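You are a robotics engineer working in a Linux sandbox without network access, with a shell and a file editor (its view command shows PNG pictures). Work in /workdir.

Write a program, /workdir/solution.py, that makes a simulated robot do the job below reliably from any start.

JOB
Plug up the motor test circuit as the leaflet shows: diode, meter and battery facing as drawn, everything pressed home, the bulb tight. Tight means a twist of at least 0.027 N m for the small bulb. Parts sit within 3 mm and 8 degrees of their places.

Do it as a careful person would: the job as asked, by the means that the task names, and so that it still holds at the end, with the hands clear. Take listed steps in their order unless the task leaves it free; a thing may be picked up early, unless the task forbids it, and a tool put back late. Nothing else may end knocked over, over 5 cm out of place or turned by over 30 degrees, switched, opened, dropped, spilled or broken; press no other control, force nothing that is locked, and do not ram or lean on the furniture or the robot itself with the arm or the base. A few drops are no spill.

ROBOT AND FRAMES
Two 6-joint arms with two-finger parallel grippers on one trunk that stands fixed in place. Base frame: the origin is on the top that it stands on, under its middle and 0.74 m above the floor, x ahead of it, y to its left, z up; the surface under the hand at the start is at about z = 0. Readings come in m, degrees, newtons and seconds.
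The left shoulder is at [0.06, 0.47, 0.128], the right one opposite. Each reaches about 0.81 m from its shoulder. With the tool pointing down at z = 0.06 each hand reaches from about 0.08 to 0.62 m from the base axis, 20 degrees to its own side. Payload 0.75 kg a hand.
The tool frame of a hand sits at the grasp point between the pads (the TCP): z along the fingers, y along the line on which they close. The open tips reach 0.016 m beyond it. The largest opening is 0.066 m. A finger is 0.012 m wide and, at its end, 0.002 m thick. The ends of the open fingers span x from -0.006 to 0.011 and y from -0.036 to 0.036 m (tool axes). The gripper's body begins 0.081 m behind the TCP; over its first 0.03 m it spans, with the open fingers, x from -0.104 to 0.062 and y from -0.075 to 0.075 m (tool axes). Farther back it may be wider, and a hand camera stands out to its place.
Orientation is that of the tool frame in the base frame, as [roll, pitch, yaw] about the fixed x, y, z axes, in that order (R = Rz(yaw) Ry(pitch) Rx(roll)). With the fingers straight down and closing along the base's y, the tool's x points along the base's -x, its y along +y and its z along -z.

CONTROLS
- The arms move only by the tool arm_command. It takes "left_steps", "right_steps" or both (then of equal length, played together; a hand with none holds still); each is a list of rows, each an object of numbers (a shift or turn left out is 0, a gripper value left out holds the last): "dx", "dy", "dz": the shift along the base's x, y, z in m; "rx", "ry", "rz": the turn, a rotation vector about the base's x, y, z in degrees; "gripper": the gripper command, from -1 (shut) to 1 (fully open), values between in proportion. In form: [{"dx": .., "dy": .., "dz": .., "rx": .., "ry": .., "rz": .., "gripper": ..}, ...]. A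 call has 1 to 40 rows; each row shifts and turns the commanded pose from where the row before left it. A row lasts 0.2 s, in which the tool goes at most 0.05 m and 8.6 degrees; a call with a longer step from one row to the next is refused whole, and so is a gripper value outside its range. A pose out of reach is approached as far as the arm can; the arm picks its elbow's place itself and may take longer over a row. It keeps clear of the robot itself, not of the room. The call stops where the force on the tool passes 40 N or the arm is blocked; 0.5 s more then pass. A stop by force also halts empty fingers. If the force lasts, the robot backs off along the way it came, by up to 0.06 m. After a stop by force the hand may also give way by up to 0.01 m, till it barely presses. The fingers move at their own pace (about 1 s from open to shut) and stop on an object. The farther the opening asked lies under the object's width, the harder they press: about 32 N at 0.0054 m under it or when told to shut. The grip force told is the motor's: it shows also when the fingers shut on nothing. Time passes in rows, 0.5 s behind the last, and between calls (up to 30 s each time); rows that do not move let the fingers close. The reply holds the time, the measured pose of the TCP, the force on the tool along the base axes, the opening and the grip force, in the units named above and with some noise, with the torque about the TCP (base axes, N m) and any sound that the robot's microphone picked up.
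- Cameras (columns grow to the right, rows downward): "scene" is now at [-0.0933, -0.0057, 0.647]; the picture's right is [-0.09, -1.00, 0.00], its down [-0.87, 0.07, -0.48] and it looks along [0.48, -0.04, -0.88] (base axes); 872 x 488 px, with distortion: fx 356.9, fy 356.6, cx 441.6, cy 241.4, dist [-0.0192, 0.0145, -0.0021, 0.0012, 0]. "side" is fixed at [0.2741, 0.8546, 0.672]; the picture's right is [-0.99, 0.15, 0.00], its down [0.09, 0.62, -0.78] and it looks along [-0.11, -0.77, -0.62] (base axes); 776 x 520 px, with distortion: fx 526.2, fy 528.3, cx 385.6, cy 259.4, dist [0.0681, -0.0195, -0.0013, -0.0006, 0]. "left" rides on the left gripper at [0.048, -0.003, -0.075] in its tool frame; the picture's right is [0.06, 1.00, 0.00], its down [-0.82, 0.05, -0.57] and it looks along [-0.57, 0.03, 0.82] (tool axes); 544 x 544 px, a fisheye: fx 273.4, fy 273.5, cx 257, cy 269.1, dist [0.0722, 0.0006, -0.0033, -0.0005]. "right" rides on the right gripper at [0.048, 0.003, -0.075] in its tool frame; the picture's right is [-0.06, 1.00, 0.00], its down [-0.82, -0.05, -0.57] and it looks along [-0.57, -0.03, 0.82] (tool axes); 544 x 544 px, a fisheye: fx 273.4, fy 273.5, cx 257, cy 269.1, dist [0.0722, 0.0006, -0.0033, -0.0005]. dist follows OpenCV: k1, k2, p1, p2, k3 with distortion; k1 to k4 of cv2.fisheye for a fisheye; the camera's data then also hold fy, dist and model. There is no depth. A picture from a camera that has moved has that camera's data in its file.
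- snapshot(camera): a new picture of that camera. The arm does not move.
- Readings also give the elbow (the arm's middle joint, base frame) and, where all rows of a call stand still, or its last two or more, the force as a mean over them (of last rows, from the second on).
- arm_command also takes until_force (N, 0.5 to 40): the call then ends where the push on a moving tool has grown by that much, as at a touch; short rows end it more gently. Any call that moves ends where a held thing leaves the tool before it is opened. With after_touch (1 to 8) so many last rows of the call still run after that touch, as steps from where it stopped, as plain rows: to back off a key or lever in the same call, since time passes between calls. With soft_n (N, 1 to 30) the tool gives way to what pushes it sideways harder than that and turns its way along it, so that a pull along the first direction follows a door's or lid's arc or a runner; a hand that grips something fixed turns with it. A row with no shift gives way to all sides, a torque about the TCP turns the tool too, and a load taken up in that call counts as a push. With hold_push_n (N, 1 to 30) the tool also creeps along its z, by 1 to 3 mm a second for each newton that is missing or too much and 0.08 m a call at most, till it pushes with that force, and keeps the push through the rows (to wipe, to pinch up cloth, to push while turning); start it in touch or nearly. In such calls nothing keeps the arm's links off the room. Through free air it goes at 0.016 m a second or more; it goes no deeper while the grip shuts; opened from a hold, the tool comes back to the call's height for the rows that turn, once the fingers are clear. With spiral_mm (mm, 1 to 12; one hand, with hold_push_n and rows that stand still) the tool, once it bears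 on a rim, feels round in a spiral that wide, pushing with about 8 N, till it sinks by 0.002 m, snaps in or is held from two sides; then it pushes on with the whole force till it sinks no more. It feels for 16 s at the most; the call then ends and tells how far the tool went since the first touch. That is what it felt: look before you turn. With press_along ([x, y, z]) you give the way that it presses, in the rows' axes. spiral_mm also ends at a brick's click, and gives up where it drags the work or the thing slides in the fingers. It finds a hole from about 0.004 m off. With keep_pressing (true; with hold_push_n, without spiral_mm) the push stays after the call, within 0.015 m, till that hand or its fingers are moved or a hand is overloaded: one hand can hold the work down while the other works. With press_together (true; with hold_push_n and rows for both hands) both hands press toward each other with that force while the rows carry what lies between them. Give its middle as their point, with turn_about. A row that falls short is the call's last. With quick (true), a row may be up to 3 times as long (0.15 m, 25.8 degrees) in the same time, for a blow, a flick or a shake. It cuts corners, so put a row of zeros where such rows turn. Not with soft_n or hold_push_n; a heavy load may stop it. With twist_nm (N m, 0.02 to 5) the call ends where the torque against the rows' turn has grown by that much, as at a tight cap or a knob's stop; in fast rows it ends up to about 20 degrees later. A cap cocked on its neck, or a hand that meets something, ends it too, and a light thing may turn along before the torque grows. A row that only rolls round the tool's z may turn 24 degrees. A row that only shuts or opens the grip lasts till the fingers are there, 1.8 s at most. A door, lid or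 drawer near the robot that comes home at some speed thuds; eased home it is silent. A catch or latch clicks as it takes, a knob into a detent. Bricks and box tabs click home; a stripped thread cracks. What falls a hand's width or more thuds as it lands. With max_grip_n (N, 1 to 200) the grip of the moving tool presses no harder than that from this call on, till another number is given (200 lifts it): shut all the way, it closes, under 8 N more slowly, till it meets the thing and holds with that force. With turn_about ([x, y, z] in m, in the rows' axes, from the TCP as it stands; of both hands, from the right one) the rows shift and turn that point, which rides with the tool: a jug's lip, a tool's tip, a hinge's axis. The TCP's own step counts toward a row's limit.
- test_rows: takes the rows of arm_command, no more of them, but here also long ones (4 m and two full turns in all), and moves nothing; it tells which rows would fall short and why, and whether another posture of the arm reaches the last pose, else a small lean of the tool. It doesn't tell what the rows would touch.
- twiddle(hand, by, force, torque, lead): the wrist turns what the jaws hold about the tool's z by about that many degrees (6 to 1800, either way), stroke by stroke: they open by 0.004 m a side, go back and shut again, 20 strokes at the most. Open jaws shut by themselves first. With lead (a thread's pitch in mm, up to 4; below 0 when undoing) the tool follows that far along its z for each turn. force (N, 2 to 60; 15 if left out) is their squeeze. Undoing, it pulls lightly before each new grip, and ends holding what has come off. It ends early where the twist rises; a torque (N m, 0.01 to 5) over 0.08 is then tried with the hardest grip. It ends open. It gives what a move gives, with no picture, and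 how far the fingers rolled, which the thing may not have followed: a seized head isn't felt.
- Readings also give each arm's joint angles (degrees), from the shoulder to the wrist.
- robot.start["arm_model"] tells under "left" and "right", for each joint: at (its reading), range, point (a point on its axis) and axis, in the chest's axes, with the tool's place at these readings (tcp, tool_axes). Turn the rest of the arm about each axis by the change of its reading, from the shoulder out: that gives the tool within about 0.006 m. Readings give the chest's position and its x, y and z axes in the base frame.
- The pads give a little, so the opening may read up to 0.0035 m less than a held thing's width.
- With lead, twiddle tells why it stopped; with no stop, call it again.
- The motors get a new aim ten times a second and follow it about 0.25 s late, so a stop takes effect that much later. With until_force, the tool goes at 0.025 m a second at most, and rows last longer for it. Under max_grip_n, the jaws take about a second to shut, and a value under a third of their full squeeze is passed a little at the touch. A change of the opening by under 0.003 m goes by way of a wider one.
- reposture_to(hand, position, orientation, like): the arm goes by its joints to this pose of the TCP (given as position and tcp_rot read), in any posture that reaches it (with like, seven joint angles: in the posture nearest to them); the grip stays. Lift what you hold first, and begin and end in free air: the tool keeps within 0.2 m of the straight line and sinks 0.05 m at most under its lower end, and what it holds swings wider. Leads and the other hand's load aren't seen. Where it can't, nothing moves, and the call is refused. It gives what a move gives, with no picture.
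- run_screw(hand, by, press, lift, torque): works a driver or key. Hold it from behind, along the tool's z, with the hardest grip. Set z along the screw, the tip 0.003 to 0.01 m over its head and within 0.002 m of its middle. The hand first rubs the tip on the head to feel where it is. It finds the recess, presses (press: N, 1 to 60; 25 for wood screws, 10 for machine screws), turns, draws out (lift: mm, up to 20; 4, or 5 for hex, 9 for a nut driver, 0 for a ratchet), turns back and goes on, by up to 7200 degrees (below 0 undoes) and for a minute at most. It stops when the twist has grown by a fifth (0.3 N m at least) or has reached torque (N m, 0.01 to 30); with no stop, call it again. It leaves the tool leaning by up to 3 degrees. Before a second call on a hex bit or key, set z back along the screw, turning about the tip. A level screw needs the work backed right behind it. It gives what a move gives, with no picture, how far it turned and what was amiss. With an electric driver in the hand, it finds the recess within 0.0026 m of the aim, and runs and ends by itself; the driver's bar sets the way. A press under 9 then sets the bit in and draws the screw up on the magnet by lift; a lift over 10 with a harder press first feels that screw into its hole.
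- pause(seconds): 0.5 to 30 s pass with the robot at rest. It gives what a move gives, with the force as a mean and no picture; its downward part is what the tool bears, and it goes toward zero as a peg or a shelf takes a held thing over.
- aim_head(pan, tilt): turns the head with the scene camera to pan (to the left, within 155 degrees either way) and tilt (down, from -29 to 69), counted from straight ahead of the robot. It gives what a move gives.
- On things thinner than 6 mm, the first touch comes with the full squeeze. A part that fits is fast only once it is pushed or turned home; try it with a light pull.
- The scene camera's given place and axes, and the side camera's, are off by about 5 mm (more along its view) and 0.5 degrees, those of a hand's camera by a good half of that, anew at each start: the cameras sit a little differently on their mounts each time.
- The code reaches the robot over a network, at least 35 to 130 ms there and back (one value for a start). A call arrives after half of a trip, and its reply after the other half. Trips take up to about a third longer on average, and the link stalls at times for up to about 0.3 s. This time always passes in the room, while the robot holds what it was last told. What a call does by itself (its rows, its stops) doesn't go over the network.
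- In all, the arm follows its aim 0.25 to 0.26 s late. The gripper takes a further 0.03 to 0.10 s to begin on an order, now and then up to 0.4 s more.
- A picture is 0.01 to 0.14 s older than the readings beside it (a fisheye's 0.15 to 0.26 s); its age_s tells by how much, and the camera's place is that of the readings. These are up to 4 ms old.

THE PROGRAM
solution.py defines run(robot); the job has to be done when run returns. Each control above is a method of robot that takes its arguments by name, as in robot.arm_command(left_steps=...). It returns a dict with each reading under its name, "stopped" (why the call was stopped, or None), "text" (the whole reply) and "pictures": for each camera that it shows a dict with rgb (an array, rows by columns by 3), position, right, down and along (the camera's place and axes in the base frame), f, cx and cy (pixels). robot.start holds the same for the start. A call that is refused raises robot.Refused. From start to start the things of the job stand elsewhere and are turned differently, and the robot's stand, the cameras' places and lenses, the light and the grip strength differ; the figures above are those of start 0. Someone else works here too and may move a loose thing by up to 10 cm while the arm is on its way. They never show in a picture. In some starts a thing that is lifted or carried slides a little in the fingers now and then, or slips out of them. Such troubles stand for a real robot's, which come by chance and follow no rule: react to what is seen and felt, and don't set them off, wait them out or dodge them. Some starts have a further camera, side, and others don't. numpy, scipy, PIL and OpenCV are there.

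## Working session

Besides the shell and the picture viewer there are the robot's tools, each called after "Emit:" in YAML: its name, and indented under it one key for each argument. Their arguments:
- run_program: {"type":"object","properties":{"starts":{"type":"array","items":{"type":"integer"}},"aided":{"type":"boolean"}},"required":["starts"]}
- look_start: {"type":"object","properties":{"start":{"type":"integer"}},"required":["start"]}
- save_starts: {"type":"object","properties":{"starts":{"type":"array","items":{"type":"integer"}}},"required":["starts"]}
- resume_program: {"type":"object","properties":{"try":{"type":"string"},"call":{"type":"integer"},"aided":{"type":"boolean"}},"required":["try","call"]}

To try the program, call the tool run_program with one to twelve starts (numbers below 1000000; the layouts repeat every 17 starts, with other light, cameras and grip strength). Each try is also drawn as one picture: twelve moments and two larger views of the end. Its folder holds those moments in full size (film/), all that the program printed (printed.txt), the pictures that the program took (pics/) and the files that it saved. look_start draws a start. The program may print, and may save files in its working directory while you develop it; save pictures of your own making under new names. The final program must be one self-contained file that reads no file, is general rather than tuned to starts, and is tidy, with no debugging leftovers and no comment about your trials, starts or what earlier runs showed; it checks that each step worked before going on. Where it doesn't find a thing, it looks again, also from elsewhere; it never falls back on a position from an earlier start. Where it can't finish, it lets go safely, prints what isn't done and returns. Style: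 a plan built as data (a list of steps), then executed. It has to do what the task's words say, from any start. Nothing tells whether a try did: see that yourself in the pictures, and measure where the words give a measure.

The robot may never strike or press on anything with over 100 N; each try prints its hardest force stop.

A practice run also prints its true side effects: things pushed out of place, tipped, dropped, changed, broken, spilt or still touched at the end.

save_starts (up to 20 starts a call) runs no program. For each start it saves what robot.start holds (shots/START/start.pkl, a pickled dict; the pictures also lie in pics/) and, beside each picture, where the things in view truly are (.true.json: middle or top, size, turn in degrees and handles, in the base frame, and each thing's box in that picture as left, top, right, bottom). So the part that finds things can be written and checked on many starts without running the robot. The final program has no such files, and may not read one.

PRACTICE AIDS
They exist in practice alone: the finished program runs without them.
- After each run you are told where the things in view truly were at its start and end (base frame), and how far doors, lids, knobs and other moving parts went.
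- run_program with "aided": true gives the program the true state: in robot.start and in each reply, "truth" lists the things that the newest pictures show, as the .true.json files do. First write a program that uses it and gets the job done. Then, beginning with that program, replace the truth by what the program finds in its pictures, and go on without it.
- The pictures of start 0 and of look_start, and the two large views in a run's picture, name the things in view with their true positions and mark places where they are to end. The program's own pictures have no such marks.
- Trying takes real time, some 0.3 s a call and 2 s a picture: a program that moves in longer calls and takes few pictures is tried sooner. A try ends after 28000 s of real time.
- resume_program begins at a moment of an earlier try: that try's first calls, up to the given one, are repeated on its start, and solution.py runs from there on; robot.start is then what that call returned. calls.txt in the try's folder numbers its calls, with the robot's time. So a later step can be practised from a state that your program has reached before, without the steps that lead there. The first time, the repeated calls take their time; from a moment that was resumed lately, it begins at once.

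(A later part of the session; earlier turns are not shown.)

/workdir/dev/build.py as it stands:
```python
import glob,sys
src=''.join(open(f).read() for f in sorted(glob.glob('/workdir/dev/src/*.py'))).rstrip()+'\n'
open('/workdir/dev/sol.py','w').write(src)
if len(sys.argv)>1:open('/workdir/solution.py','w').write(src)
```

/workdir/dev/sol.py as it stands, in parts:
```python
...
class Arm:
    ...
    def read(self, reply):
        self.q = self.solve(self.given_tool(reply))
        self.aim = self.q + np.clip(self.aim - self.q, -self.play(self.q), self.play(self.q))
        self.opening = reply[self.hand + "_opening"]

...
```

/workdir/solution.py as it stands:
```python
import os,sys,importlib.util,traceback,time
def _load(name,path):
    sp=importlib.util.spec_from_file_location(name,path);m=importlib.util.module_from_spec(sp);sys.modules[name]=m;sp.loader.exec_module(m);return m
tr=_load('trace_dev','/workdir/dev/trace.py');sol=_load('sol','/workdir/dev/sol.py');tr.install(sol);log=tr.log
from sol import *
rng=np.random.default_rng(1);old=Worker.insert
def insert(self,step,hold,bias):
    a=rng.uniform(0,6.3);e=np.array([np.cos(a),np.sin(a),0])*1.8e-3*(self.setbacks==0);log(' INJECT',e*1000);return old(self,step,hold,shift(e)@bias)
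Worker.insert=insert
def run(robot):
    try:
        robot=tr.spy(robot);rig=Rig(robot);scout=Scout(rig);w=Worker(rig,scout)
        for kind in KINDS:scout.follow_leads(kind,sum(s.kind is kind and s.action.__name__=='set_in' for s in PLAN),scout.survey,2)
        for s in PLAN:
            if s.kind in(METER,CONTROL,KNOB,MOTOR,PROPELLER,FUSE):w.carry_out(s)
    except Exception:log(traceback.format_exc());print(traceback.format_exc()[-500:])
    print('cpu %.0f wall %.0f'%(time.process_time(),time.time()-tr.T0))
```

```bash
cd /workdir/dev; cat src/80_job*; cat trace.py
```

```text
# ---------------------------------------------------------------- handling

HALF_TURN = about(Z, np.pi)


def differ(a, b, most_shift, most_turn):
    return distance(a, b) > most_shift or angle(a, b) > most_turn


class Worker:
    """Picks up parts, passes them from hand to hand and sets them in their places."""

    def __init__(self, rig, scout):
        self.rig, self.scout, self.space = rig, scout, scout.space
        self.astray, self.setbacks = None, 0

    @property
    def holder(self):
        return next((arm for arm in self.rig.arms if arm.load), None)

    def carry_out(self, step):
        """Tries a step until it has worked; the planning shies from each pose that it went wrong at."""
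        for arm in self.rig.arms:
            arm.mishaps.clear()
        for self.setbacks in range(ATTEMPTS):
            try:
                step.action(self, step)
                return self.press_popped(step)
            except Setback as setback:
                print(f"{step.kind.name}: {setback}")
                arm, tool = self.space.errand
                arm.mishaps.append(tool)
                self.take_stock()
        raise Setback(f"the {step.kind.name} could not be dealt with")

    def take_stock(self):
        """Notes a part that has slipped out of the fingers."""
        arm = self.holder
        if arm and arm.opening < 0.5 * arm.grasp.width:
            self.astray, arm.load = (arm.load.kind, arm.tool[:3, 3]), None

    @contextmanager
    def reaching(self, arm):
        """Takes the hand back to where it is now if anything goes wrong, with open fingers unless it has a load."""
        tool, opening = arm.tool, arm.opening
        try:
            yield
        except Setback:
            self.take_stock()
            if not arm.load:
                self.rig.spread(arm, max(opening, arm.opening + 6 * MM))
            self.rig.glide(arm, tool)
            raise

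    def sight_board(self, arm, slack):
        """A view by this hand, put right by the landmarks in it; and the pose that turns bench poses into the arm's own."""
        view = self.rig.look(arm, slack)
        if view.eye[2] < 0.25:
            view, _, _ = registered(view, (3 * MM, 1.5 * MM), 2 * WOBBLE)
        return view, arm.tool @ arm.eye @ inverse(view.camera)

    # ------------------------------------------------------------ taking

    def fetch(self, step, ends):
        """Picks up a part for the step; gives the rest of its route."""
        near = step.seats[0, :3, 3]
        if self.astray:
            (kind, near), self.astray = self.astray, None
            self.scout.find(kind, len(self.space.lying(kind)) + 1, near)
        self.scout.find(step.kind, 1, None)
        parts = sorted(self.space.lying(step.kind), key=lambda part: np.linalg.norm(part.core - near))
        if not parts:
            raise Setback("it is not to be found")
        for part in parts:
            _, route = cheapest_route(part.kind, self.rig.arms, self.starts(part), ends, self.space.skyline())
            if route and (route[0].cost < 4 or self.setbacks % 3 != 1):
                self.pick(part, route[0])
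                return route[1:]
        self.make_room(parts[0])
        raise Setback("there was no good way to its place from where it lay")

    def starts(self, part):
        return bench_holds(self.rig.arms, grasps_of(part.kind), [part.place], self.space.obstacles([part]))

    def make_room(self, wanted):
        """Carries the part to an easier spot or draws it out of its corner; if that is no use, moves a neighbour."""
        neighbours = [part for part in self.space.loose if np.linalg.norm(part.core - wanted.core) < 0.07]
        neighbours.sort(key=lambda part: np.linalg.norm(part.core - wanted.core))
        touches = bench_holds(self.rig.arms, touches_of(wanted), [wanted.place], self.space.obstacles([wanted]))
        for part in neighbours[:1] if touches and self.setbacks < 3 else neighbours:
            starts = self.starts(part)
            if starts and starts[0].cost < 4:
                self.pick(part, starts[0])
                self.measure_load(starts[0].arm, self.rig.look(starts[0].arm, 0.15 * MM))
                return self.lay_down(starts[0].arm, part.place @ inverse(starts[0].arm.load.place))
        self.space.loose.remove(wanted)
        self.astray = wanted.kind, wanted.core
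        if touches:
            self.draw_out(wanted, touches[0].arm, touches[0].tool)

    def draw_out(self, part, arm, tool):
        """Slides a part toward free room with the fingertips resting on it."""
        move = self.space.way_out(arm, part, tool)
        self.space.travel(arm, shift(45 * MM * Z) @ tool)
        self.rig.spread(arm, 0)
        with self.reaching(arm):
            self.rig.approach(arm, shift(5 * MM * Z) @ tool, -Z, within=2 * MM)
            self.rig.wipe(arm, move)
        self.astray = part.kind, part.core + move
        self.rig.glide(arm, shift(55 * MM * Z) @ arm.tool)

    def pick(self, part, hold):
        arm, rig = hold.arm, self.rig
        rig.spread(arm, hold.opening)
        self.space.travel(arm, hold.tool @ shift(-45 * MM * Z))
        self.space.loose.remove(part)
        self.astray = part.kind, part.core
        view = rig.look(arm, 0.2 * MM)
        view.blockers.append(self.space.obstacles().beside(part.core))
        firm = firmness(np.eye(4), (3, 3, 0.7), (1, 1, 3))
        fit = refit(part.kind, [view], part.place, firm)
        if not believable(fit, -70) or differ(fit.place, part.place, 4 * MM, 8 * DEG):
            self.scout.letdowns.append(part.core)
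            raise Setback("it is not where it was")
        for earlier in part.views:
            earlier.slack = 1.2 * MM
        part.place = hold.place = refit(part.kind, [*part.views, view], part.place, firm).place
        with self.reaching(arm):
            rig.approach(arm, hold.tool, hold.tool[:3, 2])
            self.shut_on(arm, hold.grasp, part)
        self.astray = None
        rig.glide(arm, shift(45 * MM * Z) @ arm.tool, 10 * MM)

    def shut_on(self, arm, grasp, part):
        """Shuts the fingers on a part whose pose is known, and takes it as the load if it is between them."""
        self.rig.shut(arm, part.kind.squeeze)
        if not grasp.width - part.kind.give < arm.opening < grasp.width + 2.5 * MM:
            raise Setback("the fingers missed it")
        place = inverse(arm.tool) @ part.place
        across = place[:3, :3] @ grasp.tool[:3, 1]
        contact = apply(place, grasp.contact)
        place = shift(contact * [1, 0, 1]) @ pose(turn(np.cross(across, Y))) @ shift(-contact) @ place
        arm.load = Part(part.kind, place, sureness=part.sureness, anchor=place)
        arm.grasp = replace(grasp, width=arm.opening + MM)

    def measure_load(self, arm, view):
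        """Measures how the part lies in the hand and which way it faces; tells whether it is made out there."""
        load, tool = arm.load, view.camera @ inverse(arm.eye)
        firm = firmness(tool, (1.5, 1, 1.5), (1.5, 0.7, 1.5))
        fit = refit(load.kind, [view], tool @ load.anchor, firm)
        slid = search_slid(load.kind, view, tool, tool @ load.anchor)
        if slid.merit > fit.merit + 65:
            fit, load.anchor = slid, inverse(tool) @ slid.place
        if load.kind.symmetry == 1:
            other = refit(load.kind, [view], fit.place @ HALF_TURN, firm)
            load.sureness += fit.score - other.score
            if load.sureness < 0:
                fit, load.anchor, load.sureness = other, inverse(tool) @ other.place, -load.sureness
        made_out = believable(fit, -45) and abs(arm.opening - arm.grasp.width) < 4.5 * MM
        if made_out:
            load.place = inverse(tool) @ fit.place
        return made_out

    def lay_down(self, arm, attitude=DOWN):
        """Lays what the hand holds on a free spot, with the tool leaning as in the given pose."""
        self.take_stock()
        if arm.load:
            tool, floor = self.space.free_spot(arm, attitude)
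            self.space.travel(arm, tool)
            drop = apply(arm.tool @ arm.load.place, arm.load.kind.body.corners)[:, 2].min() - floor
            self.rig.glide(arm, shift((12 * MM - min(drop, 80 * MM)) * Z) @ arm.tool)
            self.rig.bear_down(arm, 2)
            self.astray = arm.load.kind, arm.tool[:3, 3]
            self.let_go(arm, arm.opening + 12 * MM)

    def let_go(self, arm, opening, back=55 * MM):
        arm.load = None
        self.rig.spread(arm, opening)
        self.rig.glide(arm, arm.tool @ shift(-back * Z))

    # ------------------------------------------------------------ carrying

    def set_in(self, step):
        """Sees to it that a part sits in the step's place and, if it is one that snaps in, that it is home."""
        if self.holder and self.setbacks % 4 == 0:
            self.lay_down(self.holder)
        if not self.seated_for(step):
            self.bring(step)
        if step.kind in SHOULDERS and not self.seated_for(step).home:
            self.press_home(step)

    def bring(self, step):
        """Fetches a part, takes it along its route and sets it in place; plans anew whenever it has slid."""
        ends = step.holds(self.rig.arms, grasps_of(step.kind), self.space)
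        route = None if self.holder else self.fetch(step, ends)
        for _ in range(12):
            arm = self.holder
            view, bias = self.sight_board(arm, 0.15 * MM)
            if not self.measure_load(arm, view):
                self.lay_down(arm)
                raise Setback("it is not in the hand as it was")
            if not route or differ(inverse(arm.load.place), arm.grasp.tool, 3 * MM, 6 * DEG):
                route = self.route_onward(arm, step, ends)
            lift = step.stroke + 22 * MM if len(route) == 1 else 0
            tool = shift(lift * Z) @ route[0].place @ inverse(arm.load.place)
            if differ(arm.tool, tool, 20 * MM, 8 * DEG):
                self.space.travel(arm, tool)
            elif len(route) > 1:
                self.pass_over(arm, route.pop(0), view)
            else:
                return self.insert(step, route[0], bias)
        raise Setback("it does not stay put in the fingers")

    def route_onward(self, arm, step, ends):
        """The cheapest route for the part as it now lies in the hand; lays it down if there is none."""
        tool = inverse(arm.load.place)
        arm.grasp = Grasp(tool, arm.grasp.width, apply(tool @ inverse(arm.grasp.tool), arm.grasp.contact))
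        start = Hold(arm, arm.grasp, arm.tool @ arm.load.place)
        direct = step.holds([arm], [arm.grasp], self.space) if arm.load.kind is step.kind else []
        for hold in direct:
            hold.cost += 0.1 * np.abs(arm.joints_for(hold.tool) - arm.q).max()
        route = arm.load.kind is step.kind and cheapest_route(step.kind, self.rig.arms, [start], direct + ends, self.space.skyline())[1]
        if not route:
            self.lay_down(arm)
            raise Setback("no way to its place from this grasp")
        return route[1:]

    def pass_over(self, giver, hold, own):
        """Hands the part over, with the view of it that the giver has just taken."""
        taker, rig, load = hold.arm, self.rig, giver.load
        standoff = max(55 * MM, 30 * MM - apply(inverse(hold.grasp.tool), load.kind.body.corners)[:, 2].min())
        rig.spread(taker, hold.opening)
        self.space.travel(taker, giver.tool @ load.place @ hold.grasp.tool @ shift(-standoff * Z))
        own.slack = 2 * MM
        with self.reaching(taker):
            for stages, within in (((25 * MM,), 4 * MM), ((10 * MM, 3 * MM, 0), MM)):
                place = self.sight_offer(giver, own, rig.look(taker, 0.2 * MM))
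                goal = place @ hold.grasp.tool
                rig.approach(taker, goal, goal[:3, 2], stages, within)
            self.shut_on(taker, hold.grasp, Part(load.kind, place, sureness=load.sureness))
        self.let_go(giver, giver.grasp.width + 2 * PASS_GAPE, 70 * MM)

    def sight_offer(self, giver, own, view):
        """The pose of the giver's load by its own view and the taker's, which may show that it faces the other way."""
        load, tool = giver.load, own.camera @ inverse(giver.eye)
        halves = [np.eye(4), HALF_TURN][:1 + (load.kind.symmetry == 1)]
        fits = [search_offered(load.kind, own, view, tool, tool @ load.place @ half) for half in halves]
        fit, half = max(zip(fits, halves), key=lambda pair: pair[0].score)
        if not believable(refit(load.kind, [view], fit.place, firmness(tool, [0.3] * 3, [0.3] * 3)), -70):
            raise Setback("the other hand's camera does not see it")
        load.sureness += fits[0].score - fits[-1].score
        place = fit.place @ half
        if angle(place, tool @ load.place) > 8 * DEG:
            load.anchor = pose(tool[:3, :3].T @ place[:3, :3], load.core) @ shift(-load.kind.core)
            raise Setback("it has turned in the fingers")
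        return place

    # ------------------------------------------------------------ setting in place

    def insert(self, step, hold, bias):
        """Feels the held part into its place, lets it go and checks it."""
        arm, rig, snaps = hold.arm, self.rig, self.rig.snaps
        load, seat = arm.load, bias @ hold.place
        with self.reaching(arm):
            rig.approach(arm, shift((step.stroke + 2 * MM) * Z) @ seat @ inverse(load.place), -Z)
            rig.feel_in(arm, step.push, 0.55 * step.stroke, step.seek * min(1 + self.setbacks / 6, 1.5))
            if rig.snaps <= snaps:
                self.measure_load(arm, rig.look(arm, 0.15 * MM))
                off = inverse(seat) @ arm.tool @ load.place
                sunk = -4 * MM < off[2, 3] < max(step.stroke / 2, 3.5 * MM)
                if not sunk or np.hypot(*off[:2, 3]) > 8 * MM or off[2, 2] < np.cos(18 * DEG):
                    raise Setback("it did not go in")
        part = Part(step.kind, hold.place, sureness=load.sureness)
        self.astray = part.kind, part.core
        self.let_go(arm, hold.opening)
        part.home = rig.snaps > snaps
        self.check_seat(part, self.sight_board(arm, 0.3 * MM)[0])

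    def check_seat(self, part, view):
        """Notes the part as seated if this view, or else two more, show it in its place and facing the right way."""
        if part in self.space.seated:
            self.space.seated.remove(part)
        self.astray = part.kind, part.core
        kind, firm = part.kind, firmness(part.place, (1, 1, 3), (3, 3, 3))
        starts = part.place @ about(Z, np.arange(0, 120, 15 if kind is PROPELLER else 120) * DEG)
        for views in (lambda: [view], lambda: self.scout.close_views(part.core)):
            views = views()
            fit = max((refit(kind, views, start, firm) for start in starts), key=lambda fit: fit.merit)
            lead = fit.score - refit(kind, views, fit.place @ HALF_TURN, firm).score if kind.symmetry == 1 else 0
            in_place = believable(fit, -60) and distance(fit.place, part.place) < 7 * MM and fit.place[2, 2] > np.cos(14 * DEG)
            if (in_place or part.home) and lead + min(part.sureness, 20) >= 0:
                self.space.seated.append(part)
                self.astray = None
                return
        raise Setback("it does not sit in its place")

    def seated_for(self, step):
        return next((part for part in self.space.seated
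                     if part.kind is step.kind and distance(part.place, step.seats[0]) < 8 * MM), None)

    def press(self, part, push):
        """Presses a seated part down with the fingertips; gives the arm that did it."""
        rig = self.rig
        holds = bench_holds(rig.arms, presses_of(part.kind), [part.place], self.space.obstacles([part]))
        if not holds:
            raise Setback("it cannot be pressed")
        arm, tool, snaps = holds[0].arm, holds[0].tool, rig.snaps
        self.space.travel(arm, shift(45 * MM * Z) @ tool)
        rig.spread(arm, holds[0].grasp.width)
        _, bias = self.sight_board(arm, 0.3 * MM)
        with self.reaching(arm):
            rig.approach(arm, shift(7 * MM * Z) @ bias @ tool, -Z, within=2 * MM)
            rig.bear_down(arm, push)
        part.home |= rig.snaps > snaps
        rig.glide(arm, shift(55 * MM * Z) @ arm.tool)
        return arm

    def press_home(self, step):
        """Presses the step's part; harder and harder while it has not snapped home."""
        part = self.seated_for(step)
        if not part:
            raise Setback("it is not in its place")
        for push in (22, 27, 30):
            arm = self.press(part, push)
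            if part.home:
                return
        self.check_seat(part, self.sight_board(arm, 0.3 * MM)[0])
        print(f"{part.kind.name}: it sits in its place, but was not heard to snap home")

    def press_popped(self, step):
        """Presses the parts that were home, the nearest first, for as long as one of them has popped out."""
        home = sorted((part for part in self.space.seated if part.home), key=lambda part: distance(part.place, step.seats[0]))
        for part in home:
            if self.rig.snaps < len(home):
                with suppress(Setback):
                    self.press(part, 22)
        self.rig.snaps = len(home)

    # ------------------------------------------------------------ screwing

    def stroke(self, step, part, sense):
        """Grips a seated bulb from above and turns it as far as the wrist goes; tells how far, and if it held out."""
        rig, width = self.rig, np.ptp(part.kind.body.corners[:, 0])
        tool = shift(step.seats[0, :3, 3] + (TIP[2] + 2 * MM) * Z) @ DOWN
        arm = min(rig.arms, key=lambda arm: arm.strain(tool))
        tool = arm.tool_at(np.r_[arm.joints_for(tool)[:5], -sense * arm.side * FULL_ROLL])
        self.space.travel(arm, shift(40 * MM * Z) @ tool)
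        rig.spread(arm, width + 13 * MM)
        view, bias = self.sight_board(arm, 0.3 * MM)
        self.check_seat(part, view)
        with self.reaching(arm):
            rig.approach(arm, bias @ tool, -Z, (22 * MM, 10 * MM, 3 * MM, 0), 3.5 * MM)
            rig.shut(arm, part.kind.squeeze)
            turned, stopped = rig.wind(arm, sense, step.twist if sense > 0 else 3 * step.twist)
        held = abs(arm.opening - width) < 3.5 * MM
        self.let_go(arm, width + 13 * MM, 40 * MM)
        return turned, stopped and held

    def screw_tight(self, step):
        """Turns the bulb until the twist has stopped one stroke, and at once the next; undoes an early jam."""
        if not self.seated_for(step):
            self.set_in(next(earlier for earlier in PLAN if earlier.kind is step.kind))
        part, total, stopped_before = self.seated_for(step), 0, False
        for _ in range(8):
            turned, stopped = self.stroke(step, part, 1)
            total += turned
            if stopped and stopped_before and turned < 60 * DEG:
                if total < 400 * DEG and not self.setbacks:
                    self.stroke(step, part, -1)
                    raise Setback("it jammed before it was in")
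                return
            stopped_before = stopped
        raise Setback("it does not get tight")


"""Dev instrumentation: logs calls and fits of a built solution module."""
import os;os.environ['OPENBLAS_NUM_THREADS']='1'
import time,pickle,functools,traceback,sys
import numpy as np,cv2
cv2.setNumThreads(1)
np.set_printoptions(suppress=True,linewidth=220,precision=1)
S={'t':0,'n':0,'img':0,'robot':None,'truth':{}}
def log(*a):
    with open('trace.txt','a') as f:print('%3d %5.1f'%(S['n'],S['t']),*a,file=f)
def slim(m,v):
    import copy;w=copy.copy(v);w.rgb=cv2.imencode('.png',v.rgb)[1];return w
def draw(m,kind,place,view,n=260):
    c=m.apply(place,kind.body.middle);p=m.Patch(view,c,kind.body.radius-8e-3);im=(255*np.clip(p.light**.4545*.85,0,1)**.75).astype(np.uint8);f=n/im.shape[0];im=cv2.resize(im,(n,n),interpolation=cv2.INTER_CUBIC)
    o=m.Outline(kind.body,place,p,np.zeros(2),4)
    if len(o.points):
        for (u,v),r in zip((o.start+.5)*f-.5,o.rim):
            if 0<=u<n-1 and 0<=v<n-1:im[int(round(v)),int(round(u))]=(255,0,255) if r else(0,255,255)
    return im
def err(m,a,b,frame=None):
    R=np.eye(3) if frame is None else frame[:3,:3].T
    return '%s %s'%(R@(a-b)[:3,3]*1000,np.degrees(R@m.turn_vector(a@m.inverse(b))))
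def show(m,tag,kind,place,views,text=''):
    S['img']+=1;ims=[draw(m,kind,place,v) for v in views];cv2.putText(ims[0],'%d %s %s'%(S['img'],tag,text),(2,12),0,.42,(255,0,0))
    os.makedirs('f',exist_ok=True);cv2.imwrite('f/%03d.jpg'%S['img'],np.hstack(ims)[:,:,::-1]);return S['img']
T0=time.time()
def checkpoint(m,w,step):
    os.makedirs('c',exist_ok=True);K=m.KINDS.index
    d=dict(n=S['n'],step=m.PLAN.index(step),stand=w.scout.stand,arms=[{k:v for k,v in a.__dict__.items() if k not in('load','grasp')} for a in w.rig.arms],
           loose=[(K(p.kind),p.place,[slim(m,v) for v in p.views]) for p in w.space.loose],seated=[(K(p.kind),p.place) for p in w.space.seated])
    pickle.dump(d,open('c/%03d.pkl'%S['n'],'wb'))
def restore(m,robot,path):
    d=pickle.load(open(path,'rb'));rig=object.__new__(m.Rig);rig.robot=robot;rig.snaps=0;rig.arms=[]
    for a in d['arms']:x=object.__new__(m.Arm);x.__dict__.update(a,load=None,grasp=None,mishaps=[]);rig.arms.append(x)
    sc=object.__new__(m.Scout);sc.rig,sc.stand,sc.duds,sc.letdowns,sc.survey=rig,d['stand'],[],[],None;sc.space=m.Space(rig,sc.stand)
    for a in rig.arms:a.read(robot.start)
    for k,p,V in d['loose']:
        for v in V:v.rgb=cv2.imdecode(v.rgb,1)
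        sc.space.loose.append(m.Part(m.KINDS[k],p,V))
    sc.space.seated=[m.Part(m.KINDS[k],p,home=True) for k,p in d['seated']];rig.snaps=len(d['seated']);S['n']=d['n'];return m.Worker(rig,sc),d['step']
def spy(robot):
    class R:
        start=robot.start;Refused=robot.Refused
        def __getattr__(s,n):return getattr(robot,n)
        def snapshot(s,**k):
            r=robot.snapshot(**k);S['truth']=r.get('truth') or [];return r
    return R()
def board():
    T=S['truth'];B=[t for t in T if 'board' in t['name']]
    if B:
        c=np.array(B[0]['centre']);log(' TRUTH board',B[0]['centre'],B[0]['yaw'],*['%s(%d,%d z%d t%d y%d)'%(t['name'].replace(' plug','').split()[-1],*np.round((np.array(t['centre'])-c)[:2]*1000),round(t['foot_top_z'][0]*1000),t['tilt'],t['yaw']) for t in T if t is not B[0] and np.all(np.abs(np.array(t['centre'])-c)[:2]<[.09,.15])])
def install(m):
    def wrap(owner,name):
        def deco(g):
            f=getattr(owner,name);setattr(owner,name,functools.wraps(f)(lambda *a,**k:g(f,*a,**k)))
        return deco
    @wrap(m.Rig,'call')
    def _(f,self,control,**k):
        r=f(self,control,**k);S['t']=r['time'];S['n']+=1;S['reply']=r
        with open('calls.pkl','ab') as g:pickle.dump((control,k,{a:b for a,b in r.items() if a not in('pictures','text','arm_model')}),g)
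        extra=[l for l in r['text'].split('\n') if not l.startswith(('left_','right_','time','chest','head','truth')) and 'allow a turn' not in l and 'stops so far' not in l and l.strip()];extra=[e.replace('it sank and bears again, or is held from two sides','sank').replace('tool went since the first touch','went') for e in extra]
        if extra or r['stopped']:log('   !',control,[e[:200] for e in extra])
        return r
    @wrap(m.Rig,'look')
    def _(f,self,arm,*a,**k):
        v=f(self,arm,*a,**k);S['n']+=1;S['view']=v;return v
    @wrap(m.Scout,'head_view')
    def _(f,*a,**k):
        v=f(*a,**k);S['n']+=1;return v
    @wrap(m.Rig,'follow')
    def _(f,self,arm,c):
        f(self,arm,c);log('  follow',arm.hand,len(c),'q',np.degrees(arm.q).round(),'err',err(m,arm.tool,arm.tool_at(c[-1])))
    @wrap(m.Rig,'glide')
    def _(f,self,arm,g,*a,**k):
        d=m.distance(arm.tool,g);f(self,arm,g,*a,**k);log('  glide',arm.hand,'%.0f'%(d*1000),'err',err(m,arm.tool,g),'dq',np.round(np.degrees(arm.q-arm.joints_for(g)),2).tolist())
    @wrap(m.Rig,'bear_down')
    def _(f,self,arm,push,*a,**k):
        T=arm.tool;n=self.snaps;r=f(self,arm,push,*a,**k);log('  bear',arm.hand,push,k,'snap' if self.snaps>n else '-','went',err(m,arm.tool,T),'open %.1f'%(arm.opening*1000),'part z %.1f'%(1000*(arm.tool@arm.load.place)[2,3]) if arm.load else 'tool %s'%(arm.tool[:3,3]*1000));return r
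    @wrap(m.Rig,'wind')
    def _(f,self,arm,*a,**k):
        r=f(self,arm,*a,**k);log('  wind %.0f'%np.degrees(r[0]),r[1],'Tz',S['reply'][arm.hand+'_wrist_torque'][2]);return r
    for nm in('spread','shut'):
        @wrap(m.Rig,nm)
        def _(f,self,arm,o,nm=nm):
            T={x:x.tool for x in self.arms};f(self,arm,o);log('  '+nm,arm.hand,'%.1f -> %.1f'%(o*(1000 if o<1 else 1),arm.opening*1000),'moved',*[(x.tool-T[x])[:3,3]*1000 for x in self.arms])
    def keep(name,o):
        os.makedirs('d',exist_ok=True);pickle.dump(o,open('d/%03d_%s.pkl'%(S['img'],name),'wb'))
    @wrap(m.Search,'best')
    def _(f,self):
        kind,views,point=self.kind,[p.view for p in self.patches],self.point
        t=time.process_time();b=f(self);i=show(m,'search',kind,b.place,views,'%d %.2f'%(max(b.score,-999),b.share))
        log(' search #%d'%i,kind.name,'at',m.apply(b.place,kind.core)*1000,'tilt %.0f'%np.degrees(np.arccos(np.clip(b.place[2,2],-1,1))),'score %.0f share %.2f'%(b.score,b.share),'cpu %.1f'%(time.process_time()-t))
        keep('search',(kind.name,[slim(m,v) for v in views],point,b.place));return b
    @wrap(m,'refit')
    def _(f,kind,views,place,firm,*a,**k):
        b=f(kind,views,place,firm,*a,**k)
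        if S.get('quiet'):return b
        i=show(m,'refit',kind,b.place,views,'%d %.2f'%(max(b.score,-999),b.share))
        log(' refit #%d'%i,kind.name,'moved',err(m,b.place@m.shift(kind.core),place@m.shift(kind.core)),'score %.0f share %.2f'%(b.score,b.share))
        keep('refit',(kind.name,[slim(m,v) for v in views],place,firm,b.place));return b
    @wrap(m,'search_offered')
    def _(f,kind,own,view,tool,place):
        S['quiet']=1;b=f(kind,own,view,tool,place);S['quiet']=0;i=show(m,'offer',kind,b.place,[view],'%d %.2f'%(max(b.score,-999),b.share))
        log(' offered #%d'%i,kind.name,'moved',err(m,b.place@m.shift(kind.core),place@m.shift(kind.core)),'score %.0f share %.2f'%(b.score,b.share))
        keep('offer',(kind.name,[slim(m,v) for v in(own,view)],place,b.place));return b
    @wrap(m,'search_slid')
    def _(f,kind,view,tool,place):
        b=f(kind,view,tool,place);S['slid']=b;return b
    @wrap(m.Worker,'measure_load')
    def _(f,self,arm,view):
        L=arm.load;kind=L.kind;tool=view.camera@m.inverse(arm.eye);A=tool@L.anchor;old=L.anchor;S['quiet']=1;r=f(self,arm,view);S['quiet']=0;P=tool@L.place;s=S['slid'];C=m.shift(kind.core)
        h=m.fit_edges(kind,[m.Patch(view,m.apply(P,kind.core),kind.reach)],P,m.FINE[1:],(P,m.LOOSE*1e4))
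        i=show(m,'grip',kind,P,[view],'%d %.2f'%(max(h.score,-999),h.share))
        log(' inhand #%d'%i,kind.name,r,'SLID' if L.anchor is not old else '','moved(tool)',err(m,P@C,A@C,tool),'score %.0f share %.2f'%(h.score,h.share),'alt',err(m,s.place@C,A@C,tool),'%+.0f'%(s.merit-h.merit),'sure %.0f'%L.sureness)
        keep('grip',(kind.name,[slim(m,view)],tool,A,P));return r
    @wrap(m.Survey,'leads')
    def _(f,self,kind,*a,**k):
        t=time.process_time();r=f(self,kind,*a,**k);log(' leads',kind.name,len(r),*['(%.0f,%.0f):%.0f'%(p[0]*1000,p[1]*1000,s) for p,s in sorted(r,key=lambda x:-x[1])[:6]],'cpu %.1f'%(time.process_time()-t));return r
    @wrap(m.Worker,'carry_out')
    def _(f,self,step):
        log('=====',step.action.__name__,step.kind.name,step.row,step.column,'cpu %.0f wall %.0f'%(time.process_time(),time.time()-T0));checkpoint(m,self,step);f(self,step);board()
    @wrap(m,'cheapest_route')
    def _(f,kind,arms,a,b,*x,**k):
        c,route=f(kind,arms,a,b,*x,**k)
        log(' route',kind.name,len(a),len(b),'cost %.1f'%c,' '.join('%s/w%d/l%d/c%.1f+%.1f/g%.1f'%(h.arm.hand[0],h.grasp.width*1000+.5,np.degrees(np.arccos(-h.tool[2,2]*.99999)),h.grasp.cost,h.cost,h.gape*1000) for h in route or []));return c,route
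    @wrap(m,'registered')
    def _(f,view,*a,**k):
        r=f(view,*a,**k);c=r[1].mean(0) if len(r[1]) else np.zeros(3);log('  registered',len(r[1]),(m.apply(r[0].camera@m.inverse(view.camera),c)-c)*1000);return r
    old=m.Setback.__init__
    def init(self,*a):
        old(self,*a);log('SETBACK',*a);S['setbacks']=S.get('setbacks',0)+1
        if S['setbacks']>S.get('most',12) or S['t']>S.get('until',1900):S['most']=S['until']=1e9;raise RuntimeError('dev abort')
    m.Setback.__init__=init
```

```bash
cd /workdir/dev; python3 build.py x; python3 -c "import ast;ast.parse(open('/workdir/solution.py').read())"; wc /workdir/solution.py
```

```text
  2341  15006 118038 /workdir/solution.py
```

Emit:
run_program:
  starts: [51,52,53,54]

```text
start 51: the program ran to its end; ended at 1325 s after 744 calls; force stops 0; side effects: none; picture: runs/027_start51/film.png
truly, at the start (base frame, m): link plug middle [0.12, 0.292, 0.007], turned -149.0 degrees; current meter middle [0.223, 0.389, 0.015], turned 9.0 degrees; bulb holder middle [0.441, 0.416, 0.01], turned -153.0 degrees; link plug middle [0.426, 0.18, 0.019], turned -147.0 degrees; fuse plug middle [0.164, 0.273, 0.018], turned 84.0 degrees; battery plug middle [0.379, 0.271, 0.029], turned -12.0 degrees; diode plug middle [0.465, -0.458, 0.018], turned 93.0 degrees; link plug middle [0.189, -0.125, 0.019], turned 131.0 degrees; resistor plug middle [0.152, -0.266, 0.01], turned -154.0 degrees; motor plug middle [0.394, -0.251, 0.028], turned 22.0 degrees; link plug middle [0.205, -0.353, 0.019], turned -14.0 degrees; speed control middle [0.512, -0.375, 0.015], turned -127.0 degrees; small bulb middle [0.219, -0.01, 0.026], turned -97.0 degrees; control knob middle [0.131, 0.142, 0.008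], turned -17.0 degrees; test propeller middle [0.224, -0.27, 0.027], turned -90.0 degrees; motor test board middle [0.34, 0.0, 0.024], turned -90.0 degrees
truly, at the end (base frame, m): link plug middle [0.285, -0.035, 0.04], turned -90.0 degrees; current meter middle [0.397, 0.109, 0.041], turned -90.0 degrees; bulb holder middle [0.341, 0.036, 0.042], turned 90.0 degrees; link plug middle [0.341, 0.109, 0.04], turned 90.0 degrees; fuse plug middle [0.285, 0.037, 0.04], turned -90.0 degrees; battery plug middle [0.285, 0.109, 0.044], turned -90.0 degrees; diode plug middle [0.397, -0.036, 0.04], turned -90.0 degrees; link plug middle [0.397, -0.108, 0.04], turned -90.0 degrees; resistor plug middle [0.341, -0.036, 0.04], turned 90.0 degrees; motor plug middle [0.397, 0.037, 0.063], turned 90.0 degrees; link plug middle [0.341, -0.108, 0.04], turned -90.0 degrees; speed control middle [0.285, -0.108, 0.045], turned 90.0 degrees; small bulb middle [0.341, 0.036, 0.066], turned 98.0 degrees; control knob middle [0.285, -0.108, 0.065], turned 165.0 degrees; test propeller middle [0.397, 0.033, 0.1], turned 111.0 degrees; green club t-shirt middle [0.619, 0.41, 0.035], its own corners (two of the hem, then the upper outer ends) [[0.538, 0.415, 0.002], [0.614, 0.433, 0.001], [0.635, 0.312, 0.001], [0.558, 0.483, 0.003]], the middle of its top edge [0.71, 0.358, 0.002], 17% lying open
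battery: it is not where it was

start 52: the program ran to its end; ended at 1166 s after 691 calls; force stops 0; side effects: none; picture: runs/027_start52/film.png
truly, at the start (base frame, m): link plug middle [0.14, 0.347, 0.007], turned 3.0 degrees; current meter middle [0.332, 0.339, 0.019], turned 132.0 degrees; bulb holder middle [0.224, 0.361, 0.01], turned 49.0 degrees; link plug middle [0.234, 0.144, 0.019], turned 59.0 degrees; fuse plug middle [0.208, 0.195, 0.022], turned -72.0 degrees; battery plug middle [0.407, 0.341, 0.022], turned -96.0 degrees; diode plug middle [0.39, -0.468, 0.018], turned 17.0 degrees; link plug middle [0.23, -0.448, 0.018], turned -14.0 degrees; resistor plug middle [0.213, -0.223, 0.022], turned -177.0 degrees; motor plug middle [0.275, -0.345, 0.028], turned -18.0 degrees; link plug middle [0.128, -0.183, 0.019], turned 51.0 degrees; speed control middle [0.458, -0.418, 0.02], turned -106.0 degrees; small bulb middle [0.401, 0.237, 0.026], turned 48.0 degrees; control knob middle [0.148, 0.163, 0.02], turned 120.0 degrees; test propeller middle [0.174, -0.32, 0.027], turned -90.0 degrees; motor test board middle [0.29, -0.05, 0.024], turned -90.0 degrees
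truly, at the end (base frame, m): link plug middle [0.235, -0.087, 0.04], turned -90.0 degrees; current meter middle [0.347, 0.057, 0.041], turned -90.0 degrees; bulb holder middle [0.291, -0.015, 0.042], turned -90.0 degrees; link plug middle [0.291, 0.057, 0.04], turned -90.0 degrees; fuse plug middle [0.235, -0.015, 0.04], turned 90.0 degrees; battery plug middle [0.235, 0.057, 0.044], turned -90.0 degrees; diode plug middle [0.347, -0.087, 0.04], turned -90.0 degrees; link plug middle [0.291, -0.159, 0.04], turned -90.0 degrees; resistor plug middle [0.291, -0.087, 0.04], turned -90.0 degrees; motor plug middle [0.347, -0.015, 0.062], turned -90.0 degrees; link plug middle [0.347, -0.159, 0.04], turned 90.0 degrees; speed control middle [0.235, -0.158, 0.045], turned 90.0 degrees; small bulb middle [0.291, -0.015, 0.067], turned -159.0 degrees; control knob middle [0.235, -0.158, 0.065], turned 75.0 degrees; test propeller middle [0.343, -0.012, 0.099], turned -9.0 degrees; blue club t-shirt middle [0.57, -0.461, 0.037], its own corners (two of the hem, then the upper outer ends) [[0.582, -0.53, 0.002], [0.552, -0.485, 0.002], [0.56, -0.352, 0.001], [0.633, -0.476, 0.005]], the middle of its top edge [0.577, -0.424, 0.055], 17% lying open
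link: it did not go in
link: it did not go in

start 53: the program ran to its end; ended at 1236 s after 716 calls; force stops 0; side effects: none; picture: runs/027_start53/film.png
truly, at the start (base frame, m): link plug middle [0.267, 0.306, 0.019], turned -9.0 degrees; current meter middle [0.392, 0.331, 0.019], turned -141.0 degrees; bulb holder middle [0.327, 0.112, 0.032], turned 2.0 degrees; link plug middle [0.172, 0.372, 0.007], turned 29.0 degrees; fuse plug middle [0.307, 0.369, 0.018], turned 149.0 degrees; battery plug middle [0.077, 0.189, 0.015], turned -142.0 degrees; diode plug middle [0.282, -0.447, 0.018], turned 88.0 degrees; link plug middle [0.094, -0.299, 0.007], turned -152.0 degrees; resistor plug middle [0.224, -0.238, 0.022], turned 63.0 degrees; motor plug middle [0.075, -0.241, 0.016], turned -16.0 degrees; link plug middle [0.442, -0.282, 0.014], turned -177.0 degrees; speed control middle [0.275, -0.345, 0.027], turned 108.0 degrees; small bulb middle [0.426, 0.141, 0.026], turned 132.0 degrees; control knob middle [0.415, 0.048, 0.02], turned -38.0 degrees; test propeller middle [0.174, -0.32, 0.027], turned -90.0 degrees; motor test board middle [0.29, -0.05, 0.024], turned -90.0 degrees
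truly, at the end (base frame, m): link plug middle [0.291, 0.059, 0.04], turned -90.0 degrees; current meter middle [0.347, 0.058, 0.041], turned -90.0 degrees; bulb holder middle [0.291, -0.014, 0.042], turned 90.0 degrees; link plug middle [0.235, -0.085, 0.04], turned -90.0 degrees; fuse plug middle [0.235, -0.014, 0.04], turned 90.0 degrees; battery plug middle [0.235, 0.059, 0.044], turned -90.0 degrees; diode plug middle [0.347, -0.086, 0.04], turned -90.0 degrees; link plug middle [0.29, -0.158, 0.04], turned 90.0 degrees; resistor plug middle [0.291, -0.086, 0.04], turned 90.0 degrees; motor plug middle [0.347, -0.014, 0.062], turned -90.0 degrees; link plug middle [0.346, -0.158, 0.04], turned -90.0 degrees; speed control middle [0.234, -0.157, 0.045], turned 90.0 degrees; small bulb middle [0.291, -0.014, 0.067], turned 61.0 degrees; control knob middle [0.234, -0.157, 0.065], turned -91.0 degrees; test propeller middle [0.35, -0.019, 0.099], turned 141.0 degrees; blue club t-shirt middle [0.57, -0.462, 0.037], its own corners (two of the hem, then the upper outer ends) [[0.582, -0.53, 0.002], [0.552, -0.485, 0.002], [0.56, -0.352, 0.001], [0.633, -0.476, 0.005]], the middle of its top edge [0.577, -0.425, 0.056], 17% lying open

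start 54: the program ran to its end; ended at 1303 s after 724 calls; force stops 0; side effects: none; picture: runs/027_start54/film.png
truly, at the start (base frame, m): link plug middle [0.182, 0.171, 0.019], turned 179.0 degrees; current meter middle [0.302, 0.274, 0.027], turned -11.0 degrees; bulb holder middle [0.279, 0.185, 0.022], turned 158.0 degrees; link plug middle [0.421, 0.399, 0.018], turned 175.0 degrees; fuse plug middle [0.154, 0.291, 0.018], turned -73.0 degrees; battery plug middle [0.396, 0.216, 0.027], turned -83.0 degrees; diode plug middle [0.392, -0.43, 0.01], turned -171.0 degrees; link plug middle [0.311, -0.29, 0.019], turned -39.0 degrees; resistor plug middle [0.151, -0.242, 0.01], turned -132.0 degrees; motor plug middle [0.254, -0.358, 0.026], turned 180.0 degrees; link plug middle [0.435, -0.387, 0.013], turned -93.0 degrees; speed control middle [0.461, -0.359, 0.035], turned 178.0 degrees; small bulb middle [0.198, 0.347, 0.026], turned -101.0 degrees; control knob middle [0.249, 0.389, 0.011], turned 5.0 degrees; test propeller middle [0.224, -0.27, 0.027], turned -90.0 degrees; motor test board middle [0.34, 0.0, 0.024], turned -90.0 degrees
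truly, at the end (base frame, m): link plug middle [0.341, 0.107, 0.04], turned 90.0 degrees; current meter middle [0.397, 0.107, 0.041], turned -90.0 degrees; bulb holder middle [0.341, 0.035, 0.042], turned -90.0 degrees; link plug middle [0.285, -0.037, 0.04], turned -90.0 degrees; fuse plug middle [0.285, 0.035, 0.04], turned -90.0 degrees; battery plug middle [0.285, 0.107, 0.044], turned -90.0 degrees; diode plug middle [0.397, -0.037, 0.04], turned -90.0 degrees; link plug middle [0.397, -0.109, 0.04], turned -90.0 degrees; resistor plug middle [0.341, -0.037, 0.04], turned 90.0 degrees; motor plug middle [0.397, 0.036, 0.063], turned -90.0 degrees; link plug middle [0.341, -0.109, 0.04], turned -90.0 degrees; speed control middle [0.285, -0.109, 0.045], turned -90.0 degrees; small bulb middle [0.341, 0.035, 0.066], turned 113.0 degrees; control knob middle [0.285, -0.109, 0.065], turned 53.0 degrees; test propeller middle [0.397, 0.033, 0.1], turned 112.0 degrees; blue club t-shirt middle [0.62, -0.412, 0.037], its own corners (two of the hem, then the upper outer ends) [[0.632, -0.48, 0.002], [0.602, -0.435, 0.002], [0.61, -0.302, 0.001], [0.683, -0.426, 0.005]], the middle of its top edge [0.627, -0.375, 0.056], 17% lying open
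motor: the fingers missed it
```

View /workdir/runs/027_start51/film.png

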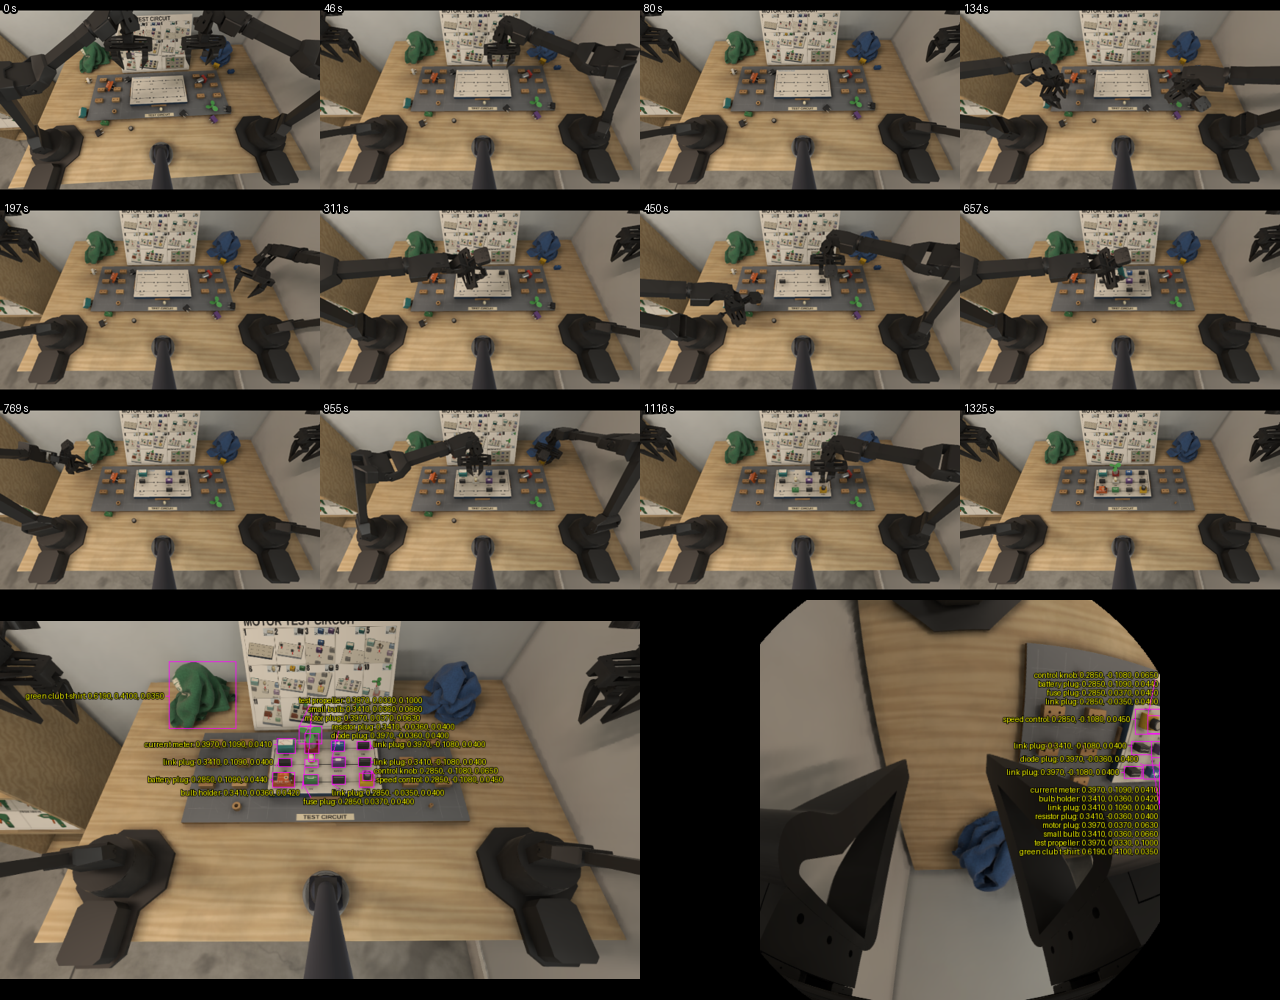

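```bash
cd /workdir/runs; ls 027_start51 027_start51/film; ls 027_start51/pics | wc -l; for s in 51 52 53 54; do cat 027_start$s/printed.txt; done; head -c 1500 027_start51/calls.txt; cp /workdir/solution.py /workdir/dev/final_v1.py
```

```text
027_start51:
calls.txt
film
film.png
pics
printed.txt
solution.py

027_start51/film:
00_0s.png
01_46s.png
02_80s.png
03_134s.png
04_197s.png
05_311s.png
06_450s.png
07_657s.png
08_769s.png
09_955s.png
10_1116s.png
11_1325s.png
366
battery: it is not where it was
link: it did not go in
link: it did not go in
motor: the fingers missed it
1 3.4 s arm_command
2 6.2 s arm_command
3 7.3 s aim_head
4 7.4 s snapshot
5 11.3 s arm_command
6 11.4 s snapshot
7 14.8 s arm_command
8 14.8 s snapshot
9 18.0 s arm_command
10 18.1 s snapshot
11 21.4 s arm_command
12 21.5 s snapshot
13 25.3 s arm_command
14 25.4 s snapshot
15 28.3 s arm_command
16 28.4 s snapshot
17 30.3 s arm_command
18 30.4 s snapshot
19 32.3 s arm_command
20 32.4 s snapshot
21 34.5 s arm_command
22 34.6 s snapshot
23 36.6 s arm_command
24 36.7 s snapshot
25 39.6 s arm_command
26 39.7 s snapshot
27 43.1 s arm_command
28 46.5 s arm_command
29 46.5 s snapshot
30 49.9 s arm_command
31 50.0 s snapshot
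32 53.1 s arm_command
33 53.2 s snapshot
34 56.5 s arm_command
35 56.6 s snapshot
36 60.3 s arm_command
37 60.5 s snapshot
38 63.4 s arm_command
39 63.5 s snapshot
40 65.7 s arm_command
41 65.8 s snapshot
42 67.7 s arm_command
43 67.8 s snapshot
44 69.8 s arm_command
45 69.9 s snapshot
46 72.0 s arm_command
47 72.1 s snapshot
48 75.2 s arm_command
49 75.3 s snapshot
50 78.6 s arm_command
51 79.7 s aim_head
52 79.8 s snapshot
53 81.9 s arm_command
54 84.7 s arm_command
55 84.8 s snapshot
56 87.8 s arm_command
57 87.9 s snapshot
58 90.2 s arm_command
59 93.0 s arm_command
60 93.1 s snapshot
61 96.3 s arm_command
62 96.4 s snapshot
63 98.5 s arm_command
64 101.5 s arm_command
65 101.6 s snapshot
66 104.4 s arm_command
67 104.5 s snapshot
68 107.0 s arm_command
69 109.7 s arm_command
70 109.7 s snapshot
71 112.2 s arm_command
72 112.3 s snapshot
73 115.7 s arm_command
```

```bash
cd /workdir/runs; for s in 51 52 53 54; do d=027_start$s; echo $d $(stat -c %y $d/solution.py $d/pics/$(ls $d/pics | head -1) $d/printed.txt $d/film.png | cut -c12-19); done; for s in 34 35 36 37 38 41; do d=025_start$s; echo $d $(stat -c %y $d/solution.py $d/pics/$(ls $d/pics | head -1) $d/printed.txt $d/film.png | cut -c12-19) $(tail -1 $d/printed.txt); done; nproc; python3 -c "
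import numpy;numpy.show_config()" | grep -i -A3 '"blas"' | head; python3 -c "import threadpoolctl" ; env | grep -i thread; ls 027_start51/pics | head -5
```

```text
027_start51 00:27:42 00:00:00 01:07:22 00:00:00
027_start52 00:27:36 00:00:00 00:45:43 00:00:00
027_start53 00:27:45 00:00:00 00:27:45 00:00:00
027_start54 00:27:44 00:00:00 01:00:55 00:00:00
025_start34 21:57:32 00:00:00 22:52:17 00:00:00 cpu 216 wall 3285
025_start35 21:57:19 00:00:00 22:40:18 00:00:00 cpu 141 wall 2579
025_start36 21:57:59 00:00:00 22:37:00 00:00:00 cpu 127 wall 2340
025_start37 21:58:11 00:00:00 22:45:28 00:00:00 cpu 172 wall 2836
025_start38 21:57:20 00:00:00 22:34:06 00:00:00 cpu 128 wall 2206
025_start41 21:58:00 00:00:00 22:35:45 00:00:00 cpu 131 wall 2265
2
    "blas": {
      "name": "scipy-openblas",
      "found": true,
      "version": "0.3.30",
000_left.json
000_left.png
000_right.json
000_right.png
000_scene.json
numpy/__config__.py:155: UserWarning: Install `pyyaml` for better output
  warnings.warn("Install `pyyaml` for better output", stacklevel=1)
Traceback (most recent call last):
  File "<string>", line 1, in <module>
    import threadpoolctl
ModuleNotFoundError: No module named 'threadpoolctl'
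```

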